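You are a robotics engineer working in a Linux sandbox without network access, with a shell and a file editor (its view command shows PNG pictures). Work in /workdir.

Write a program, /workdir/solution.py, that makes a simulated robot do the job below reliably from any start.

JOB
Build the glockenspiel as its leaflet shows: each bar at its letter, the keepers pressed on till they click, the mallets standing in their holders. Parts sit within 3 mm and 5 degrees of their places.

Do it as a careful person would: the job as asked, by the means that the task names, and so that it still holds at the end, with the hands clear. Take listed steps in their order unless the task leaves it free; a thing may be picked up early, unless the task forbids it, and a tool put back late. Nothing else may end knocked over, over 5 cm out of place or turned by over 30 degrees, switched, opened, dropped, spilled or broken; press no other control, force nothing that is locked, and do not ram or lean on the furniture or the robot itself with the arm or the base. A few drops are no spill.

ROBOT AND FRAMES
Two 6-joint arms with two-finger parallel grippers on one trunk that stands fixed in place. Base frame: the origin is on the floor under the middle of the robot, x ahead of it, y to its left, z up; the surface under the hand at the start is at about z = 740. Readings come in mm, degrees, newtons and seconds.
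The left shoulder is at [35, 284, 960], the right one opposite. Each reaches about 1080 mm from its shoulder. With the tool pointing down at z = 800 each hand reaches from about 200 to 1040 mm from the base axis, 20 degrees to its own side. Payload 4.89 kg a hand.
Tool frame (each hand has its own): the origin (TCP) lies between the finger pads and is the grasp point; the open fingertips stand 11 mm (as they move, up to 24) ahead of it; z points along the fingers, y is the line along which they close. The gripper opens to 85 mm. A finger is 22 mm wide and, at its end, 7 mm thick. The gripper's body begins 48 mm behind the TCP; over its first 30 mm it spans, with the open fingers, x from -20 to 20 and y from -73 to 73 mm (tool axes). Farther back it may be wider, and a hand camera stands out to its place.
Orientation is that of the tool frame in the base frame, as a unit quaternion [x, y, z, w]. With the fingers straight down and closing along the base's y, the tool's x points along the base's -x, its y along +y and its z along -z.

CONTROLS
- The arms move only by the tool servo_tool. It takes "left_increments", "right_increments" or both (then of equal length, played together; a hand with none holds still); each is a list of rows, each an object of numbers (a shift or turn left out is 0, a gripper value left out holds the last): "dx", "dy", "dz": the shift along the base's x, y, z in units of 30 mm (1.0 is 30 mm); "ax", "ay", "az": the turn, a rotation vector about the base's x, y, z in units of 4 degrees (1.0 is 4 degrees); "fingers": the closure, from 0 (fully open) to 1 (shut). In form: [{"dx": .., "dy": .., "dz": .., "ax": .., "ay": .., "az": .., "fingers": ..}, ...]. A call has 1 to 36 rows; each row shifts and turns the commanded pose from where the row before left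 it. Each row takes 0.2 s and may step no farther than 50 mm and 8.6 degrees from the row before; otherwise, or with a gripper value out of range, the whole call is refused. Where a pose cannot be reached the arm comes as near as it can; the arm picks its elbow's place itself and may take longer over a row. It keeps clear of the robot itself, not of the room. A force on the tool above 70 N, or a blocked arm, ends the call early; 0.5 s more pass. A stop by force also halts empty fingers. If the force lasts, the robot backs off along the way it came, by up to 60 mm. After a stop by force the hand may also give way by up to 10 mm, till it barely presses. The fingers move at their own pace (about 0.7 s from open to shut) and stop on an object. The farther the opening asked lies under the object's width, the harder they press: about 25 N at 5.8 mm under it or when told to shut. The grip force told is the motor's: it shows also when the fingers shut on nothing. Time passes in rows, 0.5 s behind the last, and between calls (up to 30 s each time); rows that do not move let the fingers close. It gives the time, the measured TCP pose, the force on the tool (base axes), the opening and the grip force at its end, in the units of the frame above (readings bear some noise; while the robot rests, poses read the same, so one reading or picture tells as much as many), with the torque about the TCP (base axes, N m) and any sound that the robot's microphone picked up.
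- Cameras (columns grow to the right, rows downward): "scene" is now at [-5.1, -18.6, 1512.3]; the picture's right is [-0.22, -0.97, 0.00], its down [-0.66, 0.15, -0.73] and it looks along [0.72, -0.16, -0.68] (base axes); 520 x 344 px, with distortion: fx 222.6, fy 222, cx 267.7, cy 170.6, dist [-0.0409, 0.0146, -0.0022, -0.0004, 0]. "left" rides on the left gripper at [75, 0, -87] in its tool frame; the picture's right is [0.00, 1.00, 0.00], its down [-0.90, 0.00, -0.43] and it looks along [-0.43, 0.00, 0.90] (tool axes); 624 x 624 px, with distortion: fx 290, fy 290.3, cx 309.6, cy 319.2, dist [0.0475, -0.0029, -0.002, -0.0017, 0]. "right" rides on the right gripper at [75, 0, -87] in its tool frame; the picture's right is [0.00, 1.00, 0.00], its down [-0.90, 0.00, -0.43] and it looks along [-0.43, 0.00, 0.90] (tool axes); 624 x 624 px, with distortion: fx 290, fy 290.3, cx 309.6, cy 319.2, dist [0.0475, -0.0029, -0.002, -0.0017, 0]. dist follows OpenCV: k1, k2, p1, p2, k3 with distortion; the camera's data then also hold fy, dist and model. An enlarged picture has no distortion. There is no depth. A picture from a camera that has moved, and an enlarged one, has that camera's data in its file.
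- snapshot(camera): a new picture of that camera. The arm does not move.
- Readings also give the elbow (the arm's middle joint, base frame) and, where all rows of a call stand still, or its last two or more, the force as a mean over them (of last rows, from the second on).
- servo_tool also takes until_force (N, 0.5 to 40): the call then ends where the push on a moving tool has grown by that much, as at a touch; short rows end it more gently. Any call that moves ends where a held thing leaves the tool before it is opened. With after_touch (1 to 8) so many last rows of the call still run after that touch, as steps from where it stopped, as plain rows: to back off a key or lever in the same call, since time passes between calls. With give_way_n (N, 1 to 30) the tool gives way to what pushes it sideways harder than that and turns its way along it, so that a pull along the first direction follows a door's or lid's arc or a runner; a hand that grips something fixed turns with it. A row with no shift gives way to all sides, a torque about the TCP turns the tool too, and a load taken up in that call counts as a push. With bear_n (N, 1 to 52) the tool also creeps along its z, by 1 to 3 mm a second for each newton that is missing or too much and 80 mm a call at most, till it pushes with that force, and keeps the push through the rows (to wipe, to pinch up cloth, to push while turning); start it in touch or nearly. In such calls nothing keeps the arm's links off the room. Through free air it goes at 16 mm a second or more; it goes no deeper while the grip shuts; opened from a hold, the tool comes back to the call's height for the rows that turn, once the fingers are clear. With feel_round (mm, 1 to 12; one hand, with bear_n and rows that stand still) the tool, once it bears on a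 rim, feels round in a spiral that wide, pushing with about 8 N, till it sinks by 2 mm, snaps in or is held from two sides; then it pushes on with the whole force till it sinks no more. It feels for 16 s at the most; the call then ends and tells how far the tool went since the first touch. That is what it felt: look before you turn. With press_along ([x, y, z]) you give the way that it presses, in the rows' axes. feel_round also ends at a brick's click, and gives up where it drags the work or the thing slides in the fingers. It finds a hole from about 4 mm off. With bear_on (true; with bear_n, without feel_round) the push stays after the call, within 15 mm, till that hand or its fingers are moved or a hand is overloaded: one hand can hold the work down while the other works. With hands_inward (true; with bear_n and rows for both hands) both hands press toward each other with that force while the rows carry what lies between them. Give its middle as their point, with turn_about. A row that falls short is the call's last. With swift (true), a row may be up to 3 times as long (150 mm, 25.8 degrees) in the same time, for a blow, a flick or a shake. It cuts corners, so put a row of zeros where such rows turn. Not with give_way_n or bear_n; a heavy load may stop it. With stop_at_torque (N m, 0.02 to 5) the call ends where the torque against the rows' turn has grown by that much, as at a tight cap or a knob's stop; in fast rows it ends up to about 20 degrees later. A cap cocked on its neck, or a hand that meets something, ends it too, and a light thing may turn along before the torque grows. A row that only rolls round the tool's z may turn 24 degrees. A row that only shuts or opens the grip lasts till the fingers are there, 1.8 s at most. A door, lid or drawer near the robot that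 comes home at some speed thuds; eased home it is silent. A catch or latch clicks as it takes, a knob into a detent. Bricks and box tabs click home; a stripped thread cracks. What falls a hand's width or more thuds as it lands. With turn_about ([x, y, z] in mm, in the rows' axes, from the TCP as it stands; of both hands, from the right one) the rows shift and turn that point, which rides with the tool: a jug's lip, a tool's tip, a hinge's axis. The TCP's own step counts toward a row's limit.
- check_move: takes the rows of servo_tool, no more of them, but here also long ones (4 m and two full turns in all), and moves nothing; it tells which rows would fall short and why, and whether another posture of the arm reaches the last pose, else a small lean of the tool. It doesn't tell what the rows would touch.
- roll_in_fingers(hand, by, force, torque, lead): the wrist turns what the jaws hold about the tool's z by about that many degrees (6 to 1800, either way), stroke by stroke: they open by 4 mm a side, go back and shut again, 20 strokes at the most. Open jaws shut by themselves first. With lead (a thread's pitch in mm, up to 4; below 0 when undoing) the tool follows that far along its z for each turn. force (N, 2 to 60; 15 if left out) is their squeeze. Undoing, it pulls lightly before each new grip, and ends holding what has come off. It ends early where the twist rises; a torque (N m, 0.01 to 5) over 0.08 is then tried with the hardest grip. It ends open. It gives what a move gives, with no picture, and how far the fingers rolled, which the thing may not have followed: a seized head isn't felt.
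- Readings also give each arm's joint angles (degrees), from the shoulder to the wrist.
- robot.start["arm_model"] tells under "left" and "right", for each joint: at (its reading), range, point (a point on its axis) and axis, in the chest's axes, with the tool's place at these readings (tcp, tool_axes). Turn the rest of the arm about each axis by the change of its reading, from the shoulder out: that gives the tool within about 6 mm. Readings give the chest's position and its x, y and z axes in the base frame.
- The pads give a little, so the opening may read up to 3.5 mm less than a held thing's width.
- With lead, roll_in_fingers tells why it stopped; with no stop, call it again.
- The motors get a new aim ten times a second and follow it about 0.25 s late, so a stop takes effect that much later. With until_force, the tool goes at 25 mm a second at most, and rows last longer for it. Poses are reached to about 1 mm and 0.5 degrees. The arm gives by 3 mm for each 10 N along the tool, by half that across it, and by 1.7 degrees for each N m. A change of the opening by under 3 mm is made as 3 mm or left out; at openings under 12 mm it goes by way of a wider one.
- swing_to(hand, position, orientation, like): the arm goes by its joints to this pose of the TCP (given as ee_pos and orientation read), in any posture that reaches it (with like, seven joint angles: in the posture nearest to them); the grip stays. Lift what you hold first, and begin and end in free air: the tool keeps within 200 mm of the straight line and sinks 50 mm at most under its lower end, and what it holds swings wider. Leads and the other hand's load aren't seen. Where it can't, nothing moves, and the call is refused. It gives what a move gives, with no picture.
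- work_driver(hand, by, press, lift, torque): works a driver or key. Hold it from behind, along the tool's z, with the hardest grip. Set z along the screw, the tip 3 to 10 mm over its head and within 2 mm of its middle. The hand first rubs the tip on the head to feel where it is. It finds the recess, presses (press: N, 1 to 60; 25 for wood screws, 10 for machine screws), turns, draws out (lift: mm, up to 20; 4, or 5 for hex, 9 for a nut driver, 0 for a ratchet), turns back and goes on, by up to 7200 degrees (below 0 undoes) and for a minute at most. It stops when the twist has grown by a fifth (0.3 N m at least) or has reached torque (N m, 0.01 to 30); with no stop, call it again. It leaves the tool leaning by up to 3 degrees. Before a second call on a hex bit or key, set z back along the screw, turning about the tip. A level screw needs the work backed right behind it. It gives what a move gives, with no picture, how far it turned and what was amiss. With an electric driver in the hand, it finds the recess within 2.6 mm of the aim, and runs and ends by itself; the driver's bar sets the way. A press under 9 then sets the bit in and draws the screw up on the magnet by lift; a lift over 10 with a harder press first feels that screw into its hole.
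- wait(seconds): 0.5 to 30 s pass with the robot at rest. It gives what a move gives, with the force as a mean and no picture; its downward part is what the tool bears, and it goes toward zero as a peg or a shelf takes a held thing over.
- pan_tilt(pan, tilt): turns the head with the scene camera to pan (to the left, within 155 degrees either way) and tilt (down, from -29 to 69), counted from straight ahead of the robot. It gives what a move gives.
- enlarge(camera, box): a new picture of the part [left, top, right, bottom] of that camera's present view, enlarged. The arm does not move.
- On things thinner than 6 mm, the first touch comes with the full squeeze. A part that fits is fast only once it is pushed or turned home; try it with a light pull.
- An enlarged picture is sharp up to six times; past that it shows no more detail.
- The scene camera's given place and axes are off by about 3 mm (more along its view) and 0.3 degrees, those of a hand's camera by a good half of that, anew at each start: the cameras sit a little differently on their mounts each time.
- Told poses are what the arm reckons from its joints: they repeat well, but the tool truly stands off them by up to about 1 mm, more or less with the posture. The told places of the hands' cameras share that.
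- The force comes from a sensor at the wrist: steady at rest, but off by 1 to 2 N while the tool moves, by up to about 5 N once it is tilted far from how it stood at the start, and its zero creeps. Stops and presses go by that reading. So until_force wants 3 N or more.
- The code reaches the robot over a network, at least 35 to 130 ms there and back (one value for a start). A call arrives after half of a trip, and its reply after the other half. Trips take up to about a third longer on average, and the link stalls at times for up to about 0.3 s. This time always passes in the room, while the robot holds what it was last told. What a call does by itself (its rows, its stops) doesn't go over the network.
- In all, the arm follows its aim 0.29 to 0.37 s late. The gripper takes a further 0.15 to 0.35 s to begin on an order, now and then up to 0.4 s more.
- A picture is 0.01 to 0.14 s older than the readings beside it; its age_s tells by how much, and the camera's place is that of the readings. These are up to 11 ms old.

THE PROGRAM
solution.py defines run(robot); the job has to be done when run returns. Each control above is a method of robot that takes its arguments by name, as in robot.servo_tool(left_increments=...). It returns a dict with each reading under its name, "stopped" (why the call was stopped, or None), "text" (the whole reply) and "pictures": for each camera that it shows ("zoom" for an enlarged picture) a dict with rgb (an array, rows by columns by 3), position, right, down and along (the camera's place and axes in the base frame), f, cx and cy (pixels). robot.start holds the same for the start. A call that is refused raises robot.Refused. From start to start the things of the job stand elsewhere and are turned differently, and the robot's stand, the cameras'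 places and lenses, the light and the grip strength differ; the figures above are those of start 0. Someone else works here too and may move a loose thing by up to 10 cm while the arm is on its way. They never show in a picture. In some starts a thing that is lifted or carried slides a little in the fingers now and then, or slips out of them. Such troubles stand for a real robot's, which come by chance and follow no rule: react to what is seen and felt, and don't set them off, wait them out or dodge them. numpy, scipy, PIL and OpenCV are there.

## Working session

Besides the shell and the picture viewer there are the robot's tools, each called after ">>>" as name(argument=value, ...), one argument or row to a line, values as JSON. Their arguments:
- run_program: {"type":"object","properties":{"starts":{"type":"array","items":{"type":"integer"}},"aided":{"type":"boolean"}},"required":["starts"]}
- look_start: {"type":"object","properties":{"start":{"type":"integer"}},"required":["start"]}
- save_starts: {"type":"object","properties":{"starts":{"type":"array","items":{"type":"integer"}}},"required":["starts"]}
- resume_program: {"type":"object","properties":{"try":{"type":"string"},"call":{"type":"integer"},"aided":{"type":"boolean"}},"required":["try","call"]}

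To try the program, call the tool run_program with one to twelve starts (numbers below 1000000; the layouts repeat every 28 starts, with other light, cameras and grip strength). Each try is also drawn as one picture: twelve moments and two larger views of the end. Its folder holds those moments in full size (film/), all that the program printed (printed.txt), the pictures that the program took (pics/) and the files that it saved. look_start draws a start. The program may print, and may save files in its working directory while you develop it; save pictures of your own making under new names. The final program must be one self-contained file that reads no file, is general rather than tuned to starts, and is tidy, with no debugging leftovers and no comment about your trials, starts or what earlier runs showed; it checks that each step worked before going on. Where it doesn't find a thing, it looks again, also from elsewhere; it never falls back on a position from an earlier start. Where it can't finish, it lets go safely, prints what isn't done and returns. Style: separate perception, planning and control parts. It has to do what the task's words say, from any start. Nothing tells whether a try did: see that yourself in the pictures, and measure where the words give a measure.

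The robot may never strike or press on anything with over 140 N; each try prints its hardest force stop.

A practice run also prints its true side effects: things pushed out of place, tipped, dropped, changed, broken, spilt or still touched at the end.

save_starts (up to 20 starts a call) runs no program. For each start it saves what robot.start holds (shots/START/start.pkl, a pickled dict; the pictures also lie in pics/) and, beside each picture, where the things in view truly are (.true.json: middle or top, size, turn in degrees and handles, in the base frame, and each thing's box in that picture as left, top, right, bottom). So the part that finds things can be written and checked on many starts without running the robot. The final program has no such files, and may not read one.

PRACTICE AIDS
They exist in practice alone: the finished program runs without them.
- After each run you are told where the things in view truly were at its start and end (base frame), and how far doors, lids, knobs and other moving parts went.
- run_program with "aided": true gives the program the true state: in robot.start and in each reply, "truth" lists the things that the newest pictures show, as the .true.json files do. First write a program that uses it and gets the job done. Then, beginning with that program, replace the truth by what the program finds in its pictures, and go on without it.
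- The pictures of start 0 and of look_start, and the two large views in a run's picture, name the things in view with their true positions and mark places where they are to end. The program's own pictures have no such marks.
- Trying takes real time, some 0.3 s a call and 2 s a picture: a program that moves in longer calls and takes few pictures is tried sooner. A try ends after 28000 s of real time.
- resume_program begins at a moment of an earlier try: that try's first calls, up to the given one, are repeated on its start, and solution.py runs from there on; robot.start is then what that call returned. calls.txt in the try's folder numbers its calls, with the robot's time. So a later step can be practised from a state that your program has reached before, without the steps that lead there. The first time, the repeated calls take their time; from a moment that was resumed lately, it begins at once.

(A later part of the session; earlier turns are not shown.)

```bash
cd /workdir && cat src/g_job.py; cat mk.py dev.py e0.py lg.sh mo.py
```

```text
# =============================================================================
# The job
# =============================================================================
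TRIES = 7
CARRY_Z, OVER_MALLETS_Z = 62.0, 250.0
OVERVIEWS = ((830, -160), (830, -380), (700, -250), (800, 0))
CALIBRATION_VIEWS = ((0, 0, 0), (80, 0, 0), (0, -32, 0), (0, -10, 25), (-60, -10, 0))
SURVEYS = (lattice((-165, -20), (-300, -20, 260)).reshape(-1, 3),
           lattice((-260, -90, 30), (-400, -160, 120, 360)).reshape(-1, 3))
LETTER_ROW = box(18, 148, 0) + LETTERS.mean(0)


class Builder:
    """Finds each part, brings it to its seat and checks it there."""

    def __init__(self, robot):
        self.hands = {side: Hand(robot, side) for side in ("right", "left")}
        self.hand = self.hands["right"]
        self.planner = Planner(list(self.hands.values()))
        self.frame = pose((0, 0, ROUGH_PLATE_HEIGHT))
        self.loose, self.rack_slots, self.filled = [], [], []
        self.held = None

    # ---- getting about ----
    def level(self, z):
        return self.frame[2, 3] + z

    def clear_height(self):
        return self.level(OVER_MALLETS_Z if any(seat.kind is MALLET for seat in self.filled) else CARRY_Z + 10)

    def park(self, hand):
        hand.travel(pose((480, 480 * np.sign(hand.reach.base[1]), 1020)), self.clear_height() + 40, gap=0)

    def use(self, hand):
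        if hand is not self.hand:
            self.park(self.hand)
            self.hand = hand

    def view(self, point, distance, yaw=0.0):
        """Brings a camera over the point; the hand in use does it unless the other has to lean much less."""
        if length((point - self.frame[:3, 3])[:2]) < 330:
            distance = max(distance, self.clear_height() + 111 - point[2])
        views = {hand: viewpoint(hand.reach, point, distance, yaw) for hand in self.hands.values()}
        self.use(min(views, key=lambda hand: tilt(views[hand]) + 10 * (hand is not self.hand)))
        self.hand.travel(views[self.hand], self.clear_height())

    # ---- the frame ----
    def find_frame(self):
        for x, y in OVERVIEWS:
            point = np.array([x, y * -np.sign(self.hand.reach.base[1]), ROUGH_PLATE_HEIGHT])
            self.hand.travel(viewpoint(self.hand.reach, point, 340), self.clear_height())
            frame = search_frame(self.hand.look(box(400, 400, 0) + point))
            if frame is not None:
                self.frame = frame
                return
        raise Trouble("the frame is not to be seen")

    def calibrate_camera(self, hand):
        self.use(hand)
        side = np.sign(hand.reach.base[1])
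        point, pictures = place(self.frame, (-80, 40 * side, 0)), []
        for yaw, pitch, roll in CALIBRATION_VIEWS:
            hand.move(viewpoint(hand.reach, point, 210, yaw, pitch, -side * roll))
            pictures.append(hand.look(place(self.frame, LETTER_ROW)))
        hand.mount, self.frame = calibrate(pictures, self.frame)
        hand.gains = colour_gains(pictures[0], self.frame)

    def track(self):
        """Takes the frame's pose anew from its letters; tells whether they showed."""
        frame = track_frame(self.hand.look(place(self.frame, LETTER_ROW)), self.frame)
        if frame is not None:
            self.frame = frame
        return frame is not None

    # ---- finding parts ----
    def note(self, parts):
        for part in parts:
            seated = any(seat.kind.family == part.kind.family
                         and length((place(self.frame, seat.pose[:3, 3]) - part.middle)[:2]) < 12 for seat in self.filled)
            known = [other for other in self.loose
                     if other.kind.family == part.kind.family and length((other.middle - part.middle)[:2]) < 10]
            if not seated and all(part.support > other.support - 0.1 for other in known):
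                self.loose = [other for other in self.loose if other not in known] + [part]

    def examine(self, hint):
        """Looks closely at a place where a part was seen; gives the part that is there, if any."""
        self.view(hint.middle, 170 + 0.45 * hint.kind.size)
        area = hint.surroundings(25)
        parts = find_parts(self.hand.look(area), self.frame, area, [hint.kind.family])
        self.loose = [other for other in self.loose if other is not hint]
        self.note(parts)
        parts = [part for part in parts if part in self.loose and part.kind is hint.kind]
        if not parts:
            return None
        part = min(parts, key=lambda part: length(part.middle - hint.middle))
        self.loose.remove(part)
        part = grounded(part, self.frame[2, 3])
        if part.kind is KEEPER and tilt(part.pose) < 45 and shows_hole(part):
            part.pose = part.pose @ pose(pitch=180)
        return part

    def locate(self, seat, near):
        """Finds a loose part for the seat, first where one was seen, then all over the table."""
        views = [(point, yaw) for points, yaw in zip(SURVEYS, (0, 20))
                 for point in sorted(place(self.frame, points), key=lambda point: length(point - near))]
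        while True:
            for _ in range(12):
                hints = [part for part in self.loose if part.kind is seat.kind]
                if not hints:
                    break
                part = self.examine(min(hints, key=lambda hint: length(hint.middle - near) + 500 * (hint.support < 0.7)))
                if part:
                    return part
            if not views:
                raise Trouble(f"no {seat.kind.name} is to be seen")
            point, yaw = views.pop(0)
            self.view(point, 300, yaw)
            area = box(170, 210, 0) + point
            self.note(find_parts(self.hand.look(area), self.frame, area))

    # ---- handling parts ----
    def take(self, move):
        hand, kind = move.hand, move.kind
        self.use(hand)
        hand.travel(move.start @ move.hold @ pose((0, 0, 30)), self.clear_height(), gap=kind.width + PLAY)
        level = np.abs(move.start[2, :3])
        picture = hand.look(Part(kind, move.start).surroundings(8))
        spread = np.r_[1.5 - 1.2 * level, 0.1 + 1.0 * level] * (0.02 if kind is FELT else 1, 1, 1, 1, 1, 1)
        part = fit_part(picture, kind, move.start, spread, 3.0)
        if part.support < 0.3:
            raise Trouble(f"the {kind.name} is no longer where it was")
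        grip = part.pose @ move.hold
        hand.settle(grip @ pose((0, 0, 30)))
        if hand.feel(grip[:3, 3] - hand.pose[:3, 3], 5, step=2) > 2.5:
            self.planner.blocked.append(grip)
            raise Trouble(f"something is in the way of the fingers at the {kind.name}")
        if not hand.reading["stopped"]:
            hand.settle(grip)
        hand.set_gap(0)
        if not hand.holds(kind):
            raise Trouble(f"the fingers missed the {kind.name}")
        move.hold = inverse(part.pose) @ hand.pose
        move.hold[1, 3] = 0
        self.held = move
        if kind in BARS and abs(part.foot - self.level(RACK_Z)) < 2:
            self.rack_slots.append(part.pose)
        if hand.feel((0, 0, 16), 12, step=4) > 5:
            raise Trouble(f"the {kind.name} does not come along")

    def carry(self, move, end):
        """Brings the held part over `end`, and measures how it sits in the fingers."""
        hand, kind = move.hand, move.kind
        now = hand.pose @ inverse(move.hold)
        heights = [(resting(kind, where, self.level(CARRY_Z)) @ move.hold)[2, 3] for where in (now, end)]
        hand.travel(raised(end @ move.hold, heights[1] - (end @ move.hold)[2, 3]), max(heights))
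        if not hand.holds(kind):
            raise Trouble(f"the {kind.name} slipped out of the fingers")
        guess = Part(kind, hand.pose @ inverse(move.hold))
        part = fit_held(hand.look(guess.surroundings(8)), kind, guess.pose, hand.gap)
        move.hold = inverse(part.pose) @ hand.pose

    def insert(self, move, seat):
        hand = move.hand
        end = inverse(self.frame) @ move.end
        camera = (end @ move.hold @ hand.camera_in_hand)[:3, 3]
        for back in np.arange(0, 91, 15) + max(camera[0] + 112, 0):
            over = resting(seat.kind, self.frame @ shifted(end, (-back, 0, 0)), self.level(CARRY_Z))
            if hand.would_show(shifted(over @ move.hold, (10, 0, 0)), place(self.frame, LETTERS)).sum() >= 4:
                break
        self.carry(move, over)
        if not self.track():
            raise Trouble("the frame's letters do not show")
        home = self.frame @ end @ move.hold
        above = raised(home, seat.depth + 3)
        hand.travel(above, hand.pose[2, 3] - 1)
        hand.settle(above)
        hand.feel((0, 0, -seat.depth - 6), 7)
        if seat.kind is FELT:
            self.ease_felt_in(home)
        elif hand.pose[2, 3] - home[2, 3] > 3.5:
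            hand.bear(10, feel_round=4)
        if seat.kind is KEEPER:
            hand.feel((0, 0, -10), 22)
            self.clicked = hand.heard_click()
        self.release(seat.kind)

    def ease_felt_in(self, home):
        """While the felt rides on a wall: lifts it, shifts it a little and lowers it again."""
        hand = self.hand
        hand.bear(5)
        away = -np.sign(hand.torque @ self.frame[:3, 0])
        shifts = ((0, 1.5), (1, 0), (-1, 0), (0, 3), (1, 1.5), (-1, 1.5), (0, -1.5))
        for across, along in shifts:
            if hand.pose[2, 3] - home[2, 3] < 1.2:
                return
            hand.settle(shifted(home, self.frame[:3, :3] @ (across, along * away, 6)))
            hand.feel((0, 0, -9), 7)

    def put_down(self, move):
        self.carry(move, move.end)
        home = move.end @ move.hold
        move.hand.move(raised(home, 8))
        move.hand.feel((0, 0, -12), 3)
        self.release(move.kind)
        self.loose.append(Part(move.kind, move.end))

    def release(self, kind):
        self.held = None
        self.hand.set_gap(kind.width + PLAY)
        self.hand.move(self.hand.pose @ pose((0, 0, 45)))

    def let_go(self, kind):
        """After trouble: puts down what the hand still holds, and gets clear."""
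        move, hand = self.held, self.hand
        if move and hand.holds(kind):
            spots = free_spots(kind, self.frame, self.rack_slots, self.loose)
            ends = [move.start, *(end for spot in spots for end in twins(kind, spot))]
            move.end = min(ends, key=lambda end: strain(hand.reach, self.frame, end @ move.hold))
            self.put_down(move)
        elif move or hand.gap < kind.width + 3:
            self.release(kind)

    # ---- seats ----
    def is_filled(self, seat):
        """Looks whether the seat's part sits in it."""
        x, y, _ = seat.pose[:3, 3]
        if seat.kind is MALLET:
            self.hand.move(self.frame @ pose((x - 80, y, 170), 0, -50))
        else:
            self.view(place(self.frame, (-20, y, FELT_Z)), 200 + 0.35 * seat.kind.size)
        self.track()
        due = Part(seat.kind, self.frame @ seat.pose)
        spread = (4, 4, 2, 3, 3, 0.01) if seat.kind is MALLET else (2, 2, 2, 1, 1, 1)
        part = fit_part(self.hand.look(due.surroundings(10)), seat.kind, due.pose, spread, 8 if seat.kind is MALLET else 3)
        return part.support > 0.5 and offset(part, due.pose) < (10 if seat.kind is MALLET else 2.2)

    def fill(self, seat):
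        near = place(self.frame, seat.pose[:3, 3] * (0, 2, 0) + (-150, 0, 0))
        for _ in range(TRIES):
            try:
                part = self.locate(seat, near)
                move = self.planner.to_seat(part, self.frame, seat)
                if move:
                    self.take(move)
                    self.insert(move, seat)
                    if self.is_filled(seat):
                        return self.filled.append(seat)
                    self.loose.append(Part(seat.kind, self.frame @ seat.pose))
                    raise Trouble("it does not sit right")
                spots = free_spots(seat.kind, self.frame, self.rack_slots, self.loose)
                move = self.planner.to_spot(part, self.frame, seat, spots)
                if not move:
                    raise Trouble("it is out of reach")
                self.take(move)
                self.put_down(move)
                near = move.end[:3, 3]
            except Trouble as trouble:
                print(f"{seat.name}: {trouble}")
                near = self.hand.pose[:3, 3]
                self.let_go(seat.kind)
        raise Trouble(f"the {seat.name} could not be put in")

    def prepare(self):
        self.park(self.hands["left"])
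        self.hand.set_gap(0)
        self.find_frame()
        for side in ("left", "right"):
            self.calibrate_camera(self.hands[side])

    def build(self):
        self.prepare()
        for seat in SEATS:
            self.fill(seat)


def run(robot):
    builder = Builder(robot)
    try:
        builder.build()
    except (Trouble, robot.Refused) as trouble:
        print(f"Stopped: {trouble}")
    builder.park(builder.hand)
    left = [seat.name for seat in SEATS if seat not in builder.filled]
    print("Not done: " + ", ".join(left) if left else "The glockenspiel is built.")
import sys,glob,base64
parts=[open(f).read() for f in sorted(glob.glob('/workdir/src/[a-z]_*.py'))]
open('/workdir/main.py','w').write(''.join(parts))
if len(sys.argv)>1: parts.append('\n\n'+open('/workdir/dev.py').read())
if len(sys.argv)>2:
    b=base64.b64encode(open(f'/workdir/runs/{sys.argv[2]}/state_{sys.argv[3]}.pkl','rb').read())
    parts.append(f'''
import base64
STATE=pickle.loads(base64.b64decode({b!r})); CALLS[0]={sys.argv[3]}
START=pickle.loads(base64.b64decode({base64.b64encode(open(f'/workdir/runs/{sys.argv[2]}/start.pkl','rb').read())!r}))
for v in START['pictures'].values(): v['rgb']=np.zeros((*v['rgb'].shape[:2],3),np.uint8)
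_Hinit=Hand.__init__
def hinit(s,robot,side):
    now=robot.start; robot.start=START; _Hinit(s,robot,side); robot.start=now
    s.reading=robot.r.wait(seconds=0.5); CALLS[0]+=1
Hand.__init__=hinit
def prep(s):
    s.frame=STATE['frame']; s.loose=[Part(KINDS[k],p,q) for k,p,q in STATE['loose']]; s.rack_slots=STATE['slots']; s.filled=list(SEATS[:STATE['filled']]); s.hand=s.hands[STATE['hand']]
    for k,h in s.hands.items(): h.mount,h.gains=STATE['cal'][k]
Builder.prepare=prep
_fill=Builder.fill
Builder.fill=lambda s,seat: None if seat in s.filled else _fill(s,seat)
''')
if len(sys.argv)>1: parts.append(open(sys.argv[1]).read())
open('/workdir/solution.py','w').write(''.join(parts))
import pickle, sys, os, traceback
from PIL import Image
np.set_printoptions(precision=2,suppress=True,linewidth=250)
def show(p): return np.r_[p[:3,3],angles(p)]
LOG=open('log.txt','w'); CALLS=[0]; B=[None]; NP=[0]
def log(*a): print('[%d]'%CALLS[0],*a,file=LOG,flush=True)
def loc(p):
    import warnings
    with warnings.catch_warnings():
        warnings.simplefilter('ignore'); return show(inverse(B[0].frame)@p)
class Proxy:
    def __init__(s,r): s.r=r; s.start=r.start; s.Refused=r.Refused
    def __getattr__(s,n):
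        f=getattr(s.r,n)
        def g(**k):
            rep=f(**k); CALLS[0]+=1
            if n=='servo_tool':
                side='left' if 'left_increments' in k else 'right'; rows=k[side+'_increments']
                opts={a:b for a,b in k.items() if 'increments' not in a and a!='press_along'}
                extra=[l for l in rep['text'].split('\n') if l and not l.startswith(('t:','left_','right_','chest','head','right joints','left joints'))]
                if opts or extra or (len(rows)==1 and 'fingers' in rows[0]):
                    h=B[0].hands[side]; h.reading=rep
                    log('    ',side[0],len(rows),opts,loc(h.pose),'F',h.force,'T',h.torque*10,'gap',h.gap,rep[side+'_gripper_force'],' | '.join(extra)[:330])
            return rep
        return g
def overlay(part,tag,guess=None):
    p=part.picture; im=np.clip(p.rgb*1.2,0,255).astype(np.uint8).copy()
    for w,c in ((guess,(255,0,255)),(part.pose,(0,255,0))):
        if w is None: continue
        for u in p.pixels(place(w,outline(p,part.kind,w)[0])): cv2.circle(im,(int(round(u[0])),int(round(u[1]))),1,c,-1)
    cv2.putText(im,'%d %s %.2f'%(CALLS[0],tag,part.support),(5,22),0,0.7,(255,255,0),2)
    Image.fromarray(im).save('o%04d_%s.jpg'%(CALLS[0],tag),quality=85)
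_fit=fit_part
def fit_part(picture,kind,guess,spread,reach=4.0):
    part=_fit(picture,kind,guess,spread,reach); who=sys._getframe(1).f_code.co_name
    if who in ('take','carry','is_filled','grounded','fit_held'):
        d=inverse(guess)@part.pose
        log('  fit',who,kind.name,'s%.2f'%part.support,loc(part.pose),'d',np.r_[d[:3,3],Rotation.from_matrix(d[:3,:3]).as_rotvec(degrees=True)],'off %.1f'%offset(part,guess))
        overlay(part,who,guess)
    return part
def wrap(name,before=None,after=None):
    f=getattr(Builder,name)
    def g(s,*a,**k):
        if before: before(s,*a)
        r=f(s,*a,**k)
        if after: after(s,r,*a)
        return r
    setattr(Builder,name,g)
_init=Builder.__init__
def init(s,robot):
    B[0]=s; st=dict(globals().get('START',robot.start)); st.pop('truth',None)
    st['pictures']={k:{**v,'rgb':np.zeros((*np.shape(v['rgb'])[:2],1),np.uint8)[:,:,:0]} for k,v in st['pictures'].items()}
    pickle.dump(st,open('start.pkl','wb')); _init(s,Proxy(robot))
Builder.__init__=init
def save(s,seat):
    log('SEAT',seat.name,'t',s.hand.reading['t'])
    pickle.dump(dict(frame=s.frame,loose=[(KINDS.index(p.kind),p.pose,p.support) for p in s.loose],slots=s.rack_slots,filled=len(s.filled),hand=s.hand.side,
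        cal={k:(h.mount,h.gains) for k,h in s.hands.items()}),open('state_%d.pkl'%CALLS[0],'wb'))
KINDS=[FELT,*BARS,KEEPER,MALLET]
wrap('fill',save)
wrap('take',lambda s,m,*a: log('  take',m.hand.side,'cost %.0f'%m.cost,loc(m.start@m.hold),'->',loc(m.end@m.hold)))
wrap('calibrate_camera',None,lambda s,r,h: log('cal',h.side,h.mount,h.gains,show(s.frame)))
wrap('track',None,lambda s,r,*a: log('  track',r,show(s.frame)[:4]))
wrap('examine',None,lambda s,r,h: log('  examine',h.kind.name,loc(h.pose)[:3],'s%.2f'%h.support,'->',r and loc(r.pose)))
_print=print
def print(*a,**k):
    _print(*a,**k)
    if 'file' not in k: log('PRINT',*a)
_move=Hand.move
def mv(s,*a,**k):
    _move(s,*a,**k)
    lag=s.pose[:3,3]-s.reach.drawn_in(a[-1])[:3,3]
    if length(lag)>2.5: log('     lag',lag,'spare %.0f %.0f'%(s.reach.spare(a[-1]),s.reach.spare(s.pose)),s.reading[s.side+'_joint angles'])
Hand.move=mv
_look=Hand.look
def lk(s,pts):
    p=_look(s,pts); Image.fromarray(np.clip(p.rgb*1.2,0,255).astype(np.uint8)).save('p%04d.jpg'%CALLS[0],quality=85)
    pickle.dump((p.told,p.camera,p.focal,p.middle,s.gains,B[0].frame,s.pose),open('p%04d.pkl'%CALLS[0],'wb')); return p
Hand.look=lk

#!/bin/bash
# lg.sh run from to
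awk -v a=$2 -v b=$3 '{n=substr($1,2)+0; if(n>=a&&n<=b) print}' runs/$1/log.txt | sed -E "s/stopped in row ([0-9]+) \([a-z ]+\): the force on the tool changed[^|]*/STOP\1/; s/ +/ /g; s/\[ /[/g; s/ \]/]/g; s/'until_force'/uf/; s/\.([0-9])[0-9]/.\1/g" | cut -c1-${4:-240}
from tools import *
import sys
run=sys.argv[1]; ims=[]
for a in sys.argv[2:]:
    if a.startswith('p'): f=f'runs/{run}/p{int(a[1:]):04d}.jpg'
    elif a.startswith('f'): f=sorted(glob.glob(f'runs/{run}/film/*'))[int(a[1:])]
    else: f=sorted(glob.glob(f'runs/{run}/o{int(a):04d}_*.jpg'))[0]
    im=np.array(Image.open(f))[:,:,:3]
    ims.append(cv2.resize(im,(624,int(624*im.shape[0]/im.shape[1]))))
montage(ims,min(4,len(ims)),'v/a.png',0.7 if len(ims)>2 else 0.9)
```

```bash
cd /workdir && ls runs | tail -5; ls runs/018_start0 | tail -60; ./lg.sh 018_start0 440 600 260; cat runs/018_start0/printed.txt
```

```text
015_start5
015_start8
016_start0
017_start0
018_start0
o0344_grounded.jpg
o0346_take.jpg
o0353_fit_held.jpg
o0364_is_filled.jpg
o0368_grounded.jpg
o0370_take.jpg
o0375_fit_held.jpg
o0387_is_filled.jpg
o0389_grounded.jpg
o0391_take.jpg
o0397_fit_held.jpg
o0406_is_filled.jpg
o0408_grounded.jpg
o0410_take.jpg
o0420_fit_held.jpg
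o0433_is_filled.jpg
o0435_grounded.jpg
o0437_take.jpg
o0444_fit_held.jpg
o0454_is_filled.jpg
o0456_grounded.jpg
o0458_take.jpg
o0467_grounded.jpg
o0469_take.jpg
o0475_fit_held.jpg
o0486_is_filled.jpg
o0490_take.jpg
o0497_fit_held.jpg
o0501_fit_held.jpg
o0509_take.jpg
o0517_fit_held.jpg
o0521_fit_held.jpg
o0529_take.jpg
o0538_fit_held.jpg
o0542_fit_held.jpg
o0550_take.jpg
o0559_fit_held.jpg
o0563_fit_held.jpg
o0571_take.jpg
o0579_fit_held.jpg
o0583_fit_held.jpg
o0591_take.jpg
o0602_fit_held.jpg
o0606_fit_held.jpg
o0614_take.jpg
o0621_fit_held.jpg
o0625_fit_held.jpg
pics
printed.txt
solution.py
start.pkl
state_301.pkl
state_322.pkl
state_342.pkl
state_364.pkl
state_387.pkl
state_406.pkl
state_433.pkl
state_454.pkl
state_486.pkl
[441] r 1 {} [-223.1 -323.4 -10.3 -0.5 0.2 -0.1] F [0.5 0. 0.4] T [0. 0.9 0.2] gap 11.2 25.0 
[442] r 4 {uf: 12} [-223.2 -323.5 6.0 -0.5 0.2 -0.1] F [0.3 0. 0.2] T [0. 0.6 0.1] gap 11.2 24.6 
[444] fit fit_held keeper s0.8 [-38.2 -95.2 70.0 -0.0 1.7 -0.2] d [-0.6 -0.8 0.9 0.0 2.1 -0.] off 0.9
[445] track True [890.1 -244.1 760.3 0.4]
[448] r 15 {uf: 7} [32.5 -93.8 38.2 -0.1 -2.0 -0.2] F [0.1 0.4 1.6] T [-0.6 0.3 0.1] gap 12.8 25.0 STOP15
[449] r 10 {uf: 22} [32.8 -93.7 36.8 -0.2 -2.2 -0.2] F [-4.5 -0.3 16.8] T [-0.3 1.5 0.] gap 12.8 24.6 heard: snap
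[450] r 1 {} [32.6 -93.9 35.6 -0.2 -2.1 -0.1] F [0. 0.4 0.6] T [-0.6 0.1 0.1] gap 19.6 0.0 
[451] lag [-0.0 0.3 -8.0] spare 58 60 [-3.4, 58.6, 0.0, 44.2, 105.0, 90.0, -3.6]
[453] track False [890.1 -244.1 760.3 0.4]
[454] fit is_filled keeper s1.0 [32.1 -94.7 42.1 -0.0 0.1 0.0] d [-0.0 0.2 0.9 0.0 0.1 -0.0] off 0.4
[454] SEAT keeper of high C t 760.5
[456] fit grounded keeper s0.9 [-235.6 297.7 -5.9 -0.3 0. -0.] d [-0.0 -0. 0.0 -0. 0. 0.1] off 0.0
[456] examine keeper [-235.6 297.9 -5.6] s0.9 -> [-235.6 297.7 -5.9 -0.3 0. -0.]
[456] take right cost 0 [-235.6 297.7 -10.4 -0.3 0. -0.] -> [31.2 -133. 36.7 0. -0. 0.]
[458] fit take keeper s0.9 [-235.4 297.7 -5.8 -0.4 0.0 -0.] d [0.2 0.0 0.1 -0. 0.0 -0.0] off 0.3
[460] r 15 {uf: 5} [-235.0 297.1 -9.9 -0.2 -0.1 -0.2] F [0.3 0.5 0.7] T [-0.8 0.6 0.] gap 19.6 0.0 
[461] r 1 {} [-235.1 297.2 -11.0 -0.2 -0.1 -0.2] F [0.4 0.3 0.5] T [-0.5 0.6 0.2] gap 0.0 20.4 
[461] PRINT keeper of high C: the fingers missed the keeper
[462] r 1 {} [-235.1 297.2 -9.9 -0.2 -0.1 -0.2] F [0.6 0.5 0.5] T [-0.7 0.9 0.1] gap 20.0 0.0 
[467] fit grounded keeper s0.9 [-184.7 300.6 -5.9 0.0 0. 0.] d [-0.0 -0. 0.0 0. 0. 0.4] off 0.0
[467] examine keeper [-184.2 300.6 -7.2] s0.9 -> [-184.7 300.6 -5.9 0.0 0. 0.]
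[467] take right cost 0 [-184.7 300.6 -10.4 0.0 0. 0.] -> [31.2 -133. 36.7 0. -0. 0.]
[469] fit take keeper s0.9 [-184.7 300.6 -5.8 -0.0 0.0 -0.] d [-0.0 0.0 0.0 -0. 0. -0.0] off 0.0
[470] r 16 {uf: 5} [-184.1 300.5 -10.1 -0.1 -0. 0.2] F [0.2 0.3 0.6] T [-0.5 0.4 0.2] gap 20.0 0.0 
[472] r 1 {} [-185.3 300.9 -10.2 -0.1 -0. 0.2] F [0.3 0.4 0.4] T [-0.6 0.5 0.2] gap 11.2 24.9 
[473] r 4 {uf: 12} [-185.2 301.0 5.4 -0.1 -0. 0.2] F [0.1 0.2 0.1] T [-0.3 0.3 0.] gap 11.2 25.2 
[475] fit fit_held keeper s0.8 [-37.5 -133.9 70.4 -0.0 2.2 -0.3] d [-0.8 -0.8 1.3 0.0 2.0 -0.] off 1.0
[476] track True [890.4 -244.0 760.4 0.4]
[479] r 15 {uf: 7} [32.3 -132.7 45.5 -0.1 -2.2 0.1] F [0.4 -0.2 1.6] T [0.3 0.4 0.2] gap 12.8 25.0 STOP8
[480] r 5 {'bear_n': 10, 'feel_round': 4} [30.9 -131.4 38.1 -0.0 -2.0 -0.4] F [0.4 -0.7 2.4] T [0.2 0.6 0.2] gap 12.8 25.1 the right tool went since the first touch: [-1.3, 1.3, -7.3] | stopped in row 5 (right hand): it sank and bears again, or is held from tw
[481] r 10 {uf: 22} [31.2 -131.8 36.6 -0.1 -2.1 -0.4] F [-3.3 -0.2 16.2] T [0.2 2. 0.] gap 12.8 25.2 heard: snap
[482] r 1 {} [31.3 -131.9 36.6 -0.1 -1.9 -0.4] F [0.3 0.2 1.1] T [-0.3 0.6 0.1] gap 20.0 0.0 
[483] lag [-0.4 -0.2 -8.7] spare 60 63 [-5.9, 58.0, 0.0, 45.3, 105.4, 90.2, -6.3]
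[485] track False [890.4 -244.0 760.4 0.4]
[486] fit is_filled keeper s0.9 [31.1 -132.7 42.6 0.0 0.0 -0.0] d [-0.0 0.2 1.4 -0.0 0.0 0.0] off 0.6
[486] SEAT far mallet t 813.8
[488] examine mallet [-237.5 -23.0 -1.8] s0.8 -> [-237.3 -21.7 -1.0 -90.2 91.3 -0.]
[488] take right cost 23 [-237.3 -19.1 -4.0 -90.2 41.3 -0.] -> [25.0 -180.7 129.4 -0. -50. 0.]
[490] fit take mallet s0.5 [-236.8 -22.1 -1.5 -90.4 91.2 -0.0] d [0.5 0.5 0.4 0.1 -0.0 -0.] off 1.2
[491] r 16 {uf: 5} [-237.7 -19.7 -3.9 -90.4 41.2 0.] F [2.8 -1.4 0.4] T [0.7 3.5 3.1] gap 14.7 0.0 
[493] r 1 {} [-237.0 -19.9 -4.8 -90.4 41.2 0.] F [2.4 -1.2 0.3] T [0.6 3.2 2.9] gap 7.7 25.3 
[494] r 4 {uf: 12} [-236.7 -19.9 11.2 -90.4 41.2 0.] F [2.6 -1.3 -0.7] T [1.5 3.3 2.7] gap 7.7 24.6 
[497] fit fit_held mallet s0.3 [-70.2 -180.8 194.7 -0.3 0.7 -0.0] d [1.6 -0.6 0.9 -0.1 0.5 -0.0] off 1.5
[498] track False [890.4 -244.0 760.4 0.4]
[498] PRINT far mallet: the frame's letters do not show
[501] fit fit_held mallet s0.2 [-235.8 -20.9 76.1 -90.4 90.4 0.2] d [-1.6 0.9 -1.3 0.5 -0.5 0.0] off 2.5
[503] r 12 {uf: 3} [-237.6 -19.9 -4.7 -90.0 41.4 -0.0] F [3.2 -0.6 1.2] T [-0.2 3.8 3.4] gap 7.7 25.0 STOP11
[504] r 1 {} [-237.6 -19.9 -4.7 -90.0 41.4 -0.0] F [3. -0.7 0.7] T [-0.3 3.7 3.3] gap 14.7 0.0 
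[507] examine mallet [-202.2 -6.3 -1.0] s0.8 -> [-201.6 -6.8 -0.1 89.5 90.4 0.]
[507] take right cost 23 [-201.6 -9.4 -3.1 89.5 40.4 0.] -> [25.0 -180.7 129.4 -0. -50. 0.]
[509] fit take mallet s0.6 [-202.8 -7.2 -0.7 89.6 90.3 0.] d [0.5 1.2 -0.3 -0.1 -0.1 0.] off 1.5
[511] r 16 {uf: 5} [-203.6 -9.6 -4. 89.5 40.2 -0.1] F [-1.8 -0.7 0.6] T [1.7 -2.3 1.9] gap 14.7 0.0 
[513] r 1 {} [-202.8 -9.6 -3.9 89.5 40.2 -0.1] F [-1.6 -0.7 0.6] T [1.8 -2.1 1.5] gap 7.7 24.6 
[514] r 4 {uf: 12} [-202.5 -9.6 12.4 89.5 40.2 -0.1] F [-2.2 -0.4 -0.1] T [0.9 -2.8 2.] gap 7.7 24.6 
[517] fit fit_held mallet s0.3 [-70.4 -181.1 195.2 0.0 -0.1 -0.1] d [1.3 -0.4 1.0 -0.0 -0.1 -0.0] off 2.1
[518] track False [890.4 -244.0 760.4 0.4]
[518] PRINT far mallet: the frame's letters do not show
[521] fit fit_held mallet s0.3 [-201.2 -6.2 76.4 89.3 90.5 0.1] d [-2.7 -0.5 0.7 0.0 0.1 -0.] off 2.0
[523] r 12 {uf: 3} [-203.0 -11.3 -3.6 89.6 40.4 -0.4] F [-1.9 -0.6 1.2] T [1.9 -2.5 2.] gap 7.7 24.9 STOP10
[524] r 1 {} [-203.0 -11.3 -3.6 89.6 40.4 -0.4] F [-2.1 -1. 0.7] T [2.2 -2.8 2.1] gap 14.7 0.0 
[527] examine mallet [-201.6 -6.8 -0.1] s1.0 -> [-201.9 -8.4 -0.2 89.5 90.7 0.]
[527] take right cost 23 [-201.9 -11.1 -3.3 89.5 40.7 0.] -> [25.0 -180.7 129.4 -0. -50. 0.]
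[529] fit take mallet s0.5 [-202.0 -8.8 -0.7 89.7 90.5 0.] d [0.4 0.1 -0.3 -0.1 -0.1 0.] off 0.6
[532] r 16 {uf: 5} [-202.8 -11.4 -5.0 89.6 40.3 -0.1] F [-2.6 -0.4 0.9] T [1.5 -2.8 2.3] gap 14.7 0.1 
[534] r 1 {} [-201.8 -11.0 -3.6 89.6 40.4 -0.0] F [-2.8 -0.4 0.6] T [1.5 -2.6 1.4] gap 7.7 24.9 
[535] r 4 {uf: 12} [-201.6 -11.3 12.5 89.7 40.4 -0.1] F [-2. -0.6 -0.1] T [1.1 -2.7 1.8] gap 7.7 24.6 
[538] fit fit_held mallet s0.3 [-71.4 -181.7 192.8 0.2 -1.3 -0.0] d [0.2 -0.8 -0.7 -0.0 -1.5 -0.0] off 2.5
[539] track False [890.4 -244.0 760.4 0.4]
[539] PRINT far mallet: the frame's letters do not show
[542] fit fit_held mallet s0.3 [-201.6 -8.0 74.7 89.8 91.7 -0.2] d [-0.4 -0.2 0.5 -0.1 1.1 -0.] off 2.0
[544] r 12 {uf: 3} [-202.2 -10.4 -3.5 89.2 41.1 -0.0] F [-2. -0.8 1.2] T [2.1 -2.6 2.1] gap 7.7 24.1 STOP11
[545] r 1 {} [-202.2 -10.4 -3.4 89.2 41.1 -0.0] F [-2. -1. 0.4] T [1.9 -2.6 2.1] gap 14.7 0.1 
[548] examine mallet [-201.9 -8.4 -0.2] s1.0 -> [-201.0 -8.1 0.0 89.2 90.5 0.]
[548] take right cost 23 [-201.1 -10.7 -3.0 89.2 40.5 0.] -> [25.0 -180.7 129.4 -0. -50. 0.]
[550] fit take mallet s0.6 [-201.5 -8.3 -0.5 89.3 90.4 0.0] d [0.5 0.4 -0.2 -0.1 -0.1 0.] off 0.8
[553] r 15 {uf: 5} [-201. -11.5 -3.2 89.2 40.1 0.0] F [-2.3 -0.8 0.5] T [1.7 -2.9 2.3] gap 14.7 0.1 
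[555] r 1 {} [-201.8 -10.3 -3.5 89.3 40.2 0.1] F [-2.3 -0.9 0.6] T [1.9 -3. 2.2] gap 7.7 24.3 
[556] r 4 {uf: 12} [-202.1 -10.4 12.3 89.3 40.2 0.1] F [-2.1 -0.6 -0.1] T [1.1 -2.7 1.9] gap 7.7 25.0 
[559] fit fit_held mallet s0.3 [-71.4 -181.4 193.9 0.0 -0.7 -0.2] d [0.6 -0.6 0.2 -0.1 -0.9 -0.0] off 2.5
[560] track False [890.4 -244.0 760.4 0.4]
[560] PRINT far mallet: the frame's letters do not show
[563] fit fit_held mallet s0.3 [-201.2 -6.9 75.5 89.1 91.5 -0.] d [-1.8 -0.1 0.7 0.0 0.6 -0.] off 1.9
[565] r 12 {uf: 3} [-201.9 -10.9 -2.2 88.8 40.3 0.1] F [-2.8 -0.4 0.9] T [1.7 -2.8 2.5] gap 7.7 25.1 STOP9
[566] r 1 {} [-202. -11.3 -1.8 88.8 40.5 0.1] F [-2. -0.8 0.3] T [1.5 -2.6 2.1] gap 14.7 0.0 
[569] examine mallet [-201.0 -8.1 0.0] s1.0 -> [-201.0 -9.1 -0.1 89.2 90.5 0.]
[569] take right cost 23 [-201.1 -11.7 -3.1 89.2 40.5 0.] -> [25.0 -180.7 129.4 -0. -50. 0.]
[571] fit take mallet s0.6 [-200.8 -9.5 -0.6 89.4 90.3 0.0] d [0.5 -0.2 -0.4 -0.1 -0.1 0.] off 0.7
[573] r 16 {uf: 5} [-201.1 -11.2 -3.3 89.2 40.4 -0.0] F [-2.1 -0.8 0.5] T [1.8 -2.6 2.2] gap 14.7 0.1 
[575] r 1 {} [-201.8 -12.1 -3.2 89.4 40.4 0.0] F [-4.1 -0.4 0.2] T [1.1 -2.2 1.9] gap 7.7 24.5 
[576] r 4 {uf: 12} [-201.0 -12.3 12.6 89.2 40.4 -0.0] F [-2.4 -0.6 -0.1] T [1.1 -3.1 2.1] gap 7.7 24.7 
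[579] fit fit_held mallet s0.3 [-70.9 -181.1 194.1 0.3 -0.6 -0.3] d [0.4 -0.7 0.3 -0.2 -0.8 0.0] off 2.4
[580] track False [890.4 -244.0 760.4 0.4]
[580] PRINT far mallet: the frame's letters do not show
[583] fit fit_held mallet s0.3 [-200.4 -8.2 76.7 88.8 90.8 -0.0] d [-2.7 -0.2 0.9 0.1 0.4 -0.0] off 2.2
[585] r 12 {uf: 3} [-202.2 -13.0 -3.2 89.1 40.8 0.0] F [-2.1 -0.7 1.] T [1.7 -2.7 2.1] gap 7.7 24.7 STOP9
[586] r 1 {} [-202.2 -13.0 -3.2 89.1 40.8 0.0] F [-1.9 -0.9 0.5] T [1.8 -2.5 2.] gap 14.7 0.0 
[589] examine mallet [-201.0 -9.1 -0.1] s1.0 -> [-200.7 -10.1 -0.1 89.1 90.6 -0.]
[589] take right cost 23 [-200.7 -12.7 -3.1 89.1 40.6 -0.] -> [25.0 -180.7 129.4 -0. -50. 0.]
[591] fit take mallet s0.5 [-201.1 -10.0 -0.6 89.2 90.4 -0.] d [0.5 0.3 0.0 -0.1 -0.1 0.] off 0.7
[593] r 15 {uf: 5} [-200.7 -13.5 -3.2 89.0 40.4 0.0] F [-2.2 -0.5 0.5] T [1.4 -2.8 2.1] gap 14.7 0.1 
[598] r 1 {} [-201.8 -12.8 -4.2 89.1 40.4 0.3] F [-5.1 -1. 0.9] T [1.9 -2.4 2.4] gap 7.7 25.1 
[599] r 4 {uf: 12} [-201.5 -13.0 11.7 89.0 40.4 0.0] F [-2.5 -0.9 -0.2] T [1.3 -3.2 2.3] gap 7.7 25.1 
keeper of high C: the fingers missed the keeper
far mallet: the frame's letters do not show
far mallet: the frame's letters do not show
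far mallet: the frame's letters do not show
far mallet: the frame's letters do not show
far mallet: the frame's letters do not show
far mallet: the frame's letters do not show
far mallet: the frame's letters do not show
Stopped: the far mallet could not be put in
Not done: far mallet, near mallet
```

```bash
cd /workdir && python3 mo.py 018_start0 490 497 p498 p485 && cat t6.py tools.py
```

```text
Traceback (most recent call last):
  File "/workdir/mo.py", line 8, in <module>
    im=np.array(Image.open(f))[:,:,:3]
                ~~~~~~~~~~^^^
FileNotFoundError: [Errno 2] No such file or directory: 'runs/018_start0/p0498.jpg'
```

View /workdir/v/a.png

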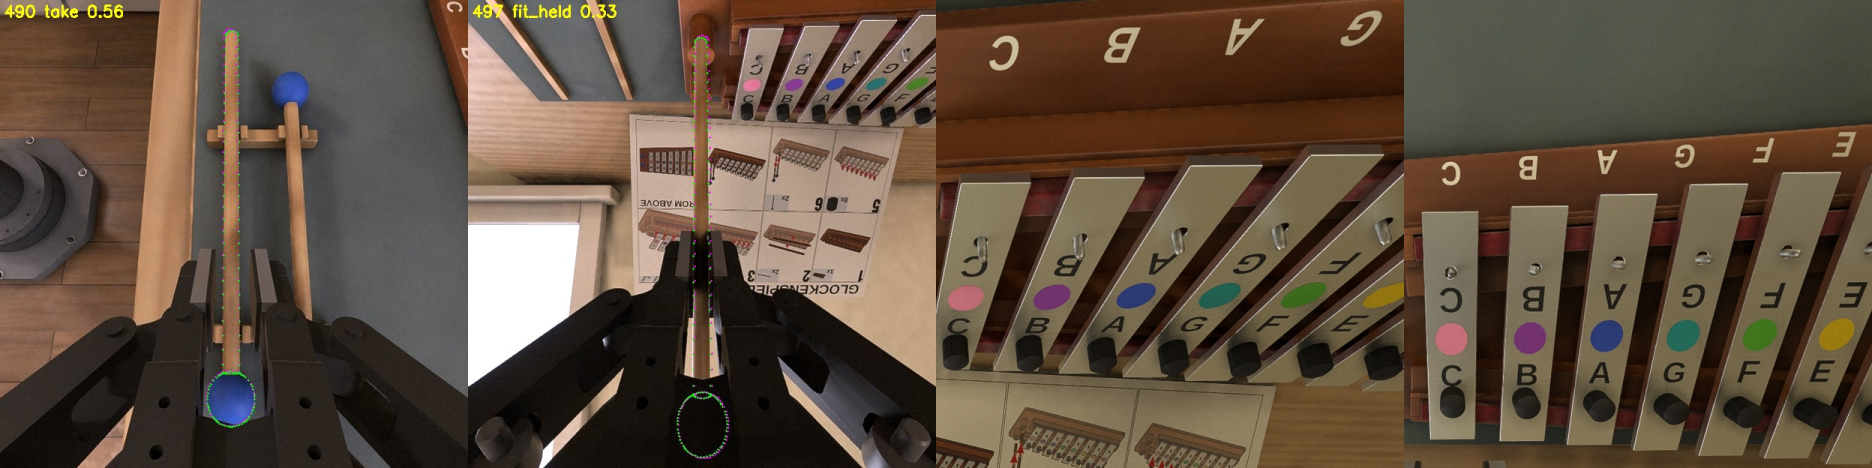

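```bash
cd /workdir && cat t6.py; cat tools.py; ls runs/018_start0/pics | sed -n 1,400p | tr '\n' ' ' | cut -c1-2500; head -5 runs/018_start0/calls.txt
```

```text
from tools import *
import main as m, re, dataclasses
def zoom(run,call):
    fs=sorted(glob.glob(f'runs/{run}/pics/*zoom.png'),key=lambda f:int(os.path.basename(f).split('_')[0]))
    f=fs[[int(l.split()[0]) for l in open(f'runs/{run}/calls.txt') if 'enlarge' in l].index(call)]
    return loadpic('runs/'+run,os.path.basename(f)[:-4])
def state(run,call):
    n=max(c for c in (int(f.split('_')[-1][:-4]) for f in glob.glob(f'runs/{run}/state_*.pkl')) if c<=call)
    return pickle.load(open(f'runs/{run}/state_{n}.pkl','rb'))
def pic(run,call,side='right'):
    return m.Picture(zoom(run,call),*state(run,call)['cal'][side])
def logged(run,call):
    l=[l for l in open(f'runs/{run}/log.txt') if l.startswith(f'[{call}]') and ' fit ' in l][0]
    v=np.array(re.findall(r'\[([^\]]*)\]',l)[1].split(),float)
    return state(run,call)['frame']@m.pose(v[:3],*v[3:])
if __name__=='__main__':
  from t2 import draw
  run='017_start0'; ims=[]
  for call,kind in ((38,m.FELT),(61,m.FELT),(308,m.KEEPER),(330,m.KEEPER)):
    p=pic(run,call); g=logged(run,call); res=[]
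    if kind is m.KEEPER: g=m.pose(g[:3,3]+((0.9,-1,-1) if call==308 else (2.5,-1,-2.3)),m.angles(g)[0])
    for k in (1,.9,.85,.8,.75,.7,.65):
      for kx in ((1,1.05,1.1) if kind is m.KEEPER else (1,)):
        K=dataclasses.replace(kind,solids=tuple(s*(kx,k,1) for s in kind.solids))
        q=m.fit_part(p,K,g,(1,1,.7,.3,1,1),3); res.append((q.support,k,kx,q))
    res.sort(key=lambda r:-r[0]); print(call,[(round(a,2),b,c) for a,b,c,_ in res[:5]], m.place(m.inverse(g),res[0][3].middle),m.angles(m.inverse(g)@res[0][3].pose))
    p.rgb*=1.6; ims.append(draw(p,[res[0][3]]))
  montage(ims,4,'v/a.png',0.8)
import pickle, json, numpy as np, cv2, glob, os
from PIL import Image
def montage(imgs, cols, path, scale=1.0):
    imgs=[cv2.resize(np.ascontiguousarray(i),None,fx=scale,fy=scale,interpolation=cv2.INTER_AREA if scale<1 else cv2.INTER_CUBIC) for i in imgs]
    h=max(i.shape[0] for i in imgs); w=max(i.shape[1] for i in imgs)
    rows=(len(imgs)+cols-1)//cols
    M=np.zeros((rows*h,cols*w,3),np.uint8)
    for k,i in enumerate(imgs):
        if i.ndim==2: i=np.dstack([i]*3)
        M[k//cols*h:k//cols*h+i.shape[0],k%cols*w:k%cols*w+i.shape[1]]=i
    Image.fromarray(M).save(path)
def start(s): return pickle.load(open(f'shots/{s}/start.pkl','rb'))
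def truth(s):
    out={}
    for c in ('scene','left','right'):
        for t in json.load(open(f'shots/{s}/pics/000_{c}.true.json'))['things']:
            out[(t['name'],tuple(t['centre']))]=t
    return list(out.values())
def loadpic(run,n):
    f=glob.glob(f'{run}/pics/{n:03d}_*.png')[0] if isinstance(n,int) else f'{run}/pics/{n}.png'
    d=json.load(open(f[:-4]+'.json')); d['rgb']=np.array(Image.open(f))[:,:,:3]
    return d
def proj(p,X):
    X=np.asarray(X,float); d=X-np.array(p['position'])
    z=d@np.array(p['along']); x=d@np.array(p['right'])/z; y=d@np.array(p['down'])/z
    if 'dist' in p:
        k1,k2,p1,p2,k3=p['dist']; r2=x*x+y*y; g=1+k1*r2+k2*r2*r2+k3*r2**3
        x,y=x*g+2*p1*x*y+p2*(r2+2*x*x), y*g+p1*(r2+2*y*y)+2*p2*x*y
    return np.stack([p['f']*x+p['cx'],p.get('fy',p['f'])*y+p['cy']],-1)-0.5
def ortho(p,x0,x1,y0,y1,z,s=4):
    xs=np.arange(x1,x0,-1/s); ys=np.arange(y1,y0,-1/s)
    X=np.stack(np.broadcast_arrays(xs[:,None],ys[None,:],z),-1)
    uv=proj(p,X).astype(np.float32)
    return cv2.remap(p['rgb'],uv[...,0],uv[...,1],cv2.INTER_CUBIC)
def ray(p,uv):
    uv=np.asarray(uv,float)+0.5
    x=(uv[...,0]-p['cx'])/p['f']; y=(uv[...,1]-p['cy'])/p.get('fy',p['f'])
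    if 'dist' in p:
        q=cv2.undistortPoints(np.stack([x,y],-1).reshape(-1,1,2),np.eye(3),np.array(p['dist'],float)).reshape(x.shape+(2,)); x,y=q[...,0],q[...,1]
    d=x[...,None]*np.array(p['right'])+y[...,None]*np.array(p['down'])+np.array(p['along'])
    return d/np.linalg.norm(d,axis=-1,keepdims=True)
def onplane(p,uv,z):
    d=ray(p,uv); o=np.array(p['position']); return o+d*((z-o[2])/d[...,2])[...,None]
def tri(pairs):
    A=np.zeros((3,3)); b=np.zeros(3)
    for p,uv in pairs:
        d=ray(p,uv); M=np.eye(3)-np.outer(d,d); A+=M; b+=M@np.array(p['position'])
    X=np.linalg.solve(A,b)
    return X,[round(float(np.linalg.norm(np.cross(ray(p,uv),X-np.array(p['position'])))),2) for p,uv in pairs]
def grid(o,x1,y1,s,step=10,org=(0,0)):
    o=o.copy()
    for x in np.arange(np.floor((x1-org[0])/step)*step,x1-org[0]-o.shape[0]/s,-step):
        r=int(round((x1-org[0]-x)*s)); o[r:r+1,::4]=(0,255,255); cv2.putText(o,'%g'%x,(0,r-2),0,0.4,(255,255,0),1)
    for y in np.arange(np.floor((y1-org[1])/step)*step,y1-org[1]-o.shape[1]/s,-step):
        c=int(round((y1-org[1]-y)*s)); o[::4,c:c+1]=(0,255,255); cv2.putText(o,'%g'%y,(c+2,10),0,0.4,(255,255,0),1)
    return o
np.set_printoptions(precision=2,suppress=True,linewidth=200)
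344_zoom.json 344_zoom.png 349_zoom.json 349_zoom.png 351_zoom.json 351_zoom.png 357_zoom.json 357_zoom.png 358_zoom.json 358_zoom.png 367_zoom.json 367_zoom.png 368_zoom.json 368_zoom.png 371_zoom.json 371_zoom.png 373_zoom.json 373_zoom.png 380_zoom.json 380_zoom.png 381_zoom.json 381_zoom.png 388_zoom.json 388_zoom.png 389_zoom.json 389_zoom.png 391_zoom.json 391_zoom.png 394_zoom.json 394_zoom.png 401_zoom.json 401_zoom.png 402_zoom.json 402_zoom.png 411_zoom.json 411_zoom.png 412_zoom.json 412_zoom.png 414_zoom.json 414_zoom.png 417_zoom.json 417_zoom.png 419_zoom.json 419_zoom.png 424_zoom.json 424_zoom.png 425_zoom.json 425_zoom.png 435_zoom.json 435_zoom.png 436_zoom.json 436_zoom.png 438_zoom.json 438_zoom.png 441_zoom.json 441_zoom.png 447_zoom.json 447_zoom.png 448_zoom.json 448_zoom.png 455_zoom.json 455_zoom.png 456_zoom.json 456_zoom.png 458_zoom.json 458_zoom.png 460_zoom.json 460_zoom.png 471_zoom.json 471_zoom.png 472_zoom.json 472_zoom.png 483_zoom.json 483_zoom.png 484_zoom.json 484_zoom.png 486_zoom.json 486_zoom.png 488_zoom.json 488_zoom.png 496_zoom.json 496_zoom.png 497_zoom.json 497_zoom.png 505_zoom.json 505_zoom.png 506_zoom.json 506_zoom.png 508_zoom.json 508_zoom.png 510_zoom.json 510_zoom.png 517_zoom.json 517_zoom.png 519_zoom.json 519_zoom.png 522_zoom.json 522_zoom.png 528_zoom.json 528_zoom.png 529_zoom.json 529_zoom.png 538_zoom.json 538_zoom.png 539_zoom.json 539_zoom.png 541_zoom.json 541_zoom.png 543_zoom.json 543_zoom.png 551_zoom.json 551_zoom.png 552_zoom.json 552_zoom.png 555_zoom.json 555_zoom.png 561_zoom.json 561_zoom.png 564_zoom.json 564_zoom.png 572_zoom.json 572_zoom.png 573_zoom.json 573_zoom.png 576_zoom.json 576_zoom.png 582_zoom.json 582_zoom.png 585_zoom.json 585_zoom.png 594_zoom.json 594_zoom.png 595_zoom.json 595_zoom.png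 598_zoom.json 598_zoom.png 604_zoom.json 604_zoom.png 607_zoom.json 607_zoom.png 616_zoom.json 616_zoom.png 617_zoom.json 617_zoom.png 620_zoom.json 620_zoom.png 626_zoom.json 626_zoom.png 628_zoom.json 628_zoom.png 637_zoom.json 637_zoom.png 638_zoom.json 638_zoom.png 641_zoom.json 641_zoom.png 647_zoom.json 647_zoom.png 649_zoom.json 649_zoom.png 661_zoom.json 661_zoom.png 662_zoom.json 662_zoom.png 665_zoom.json 665_zoom.png 671_zoom.json 671_zoom.png 673_zoom.json 673_zoom.png 681_zoom.json 681_zoom.png 682_zoom.json 682_zoom.png 685_zoom.json 685_zoom.png 
1 3.0 s servo_tool
2 5.1 s servo_tool
3 8.0 s servo_tool
4 8.1 s enlarge
5 12.5 s servo_tool
```

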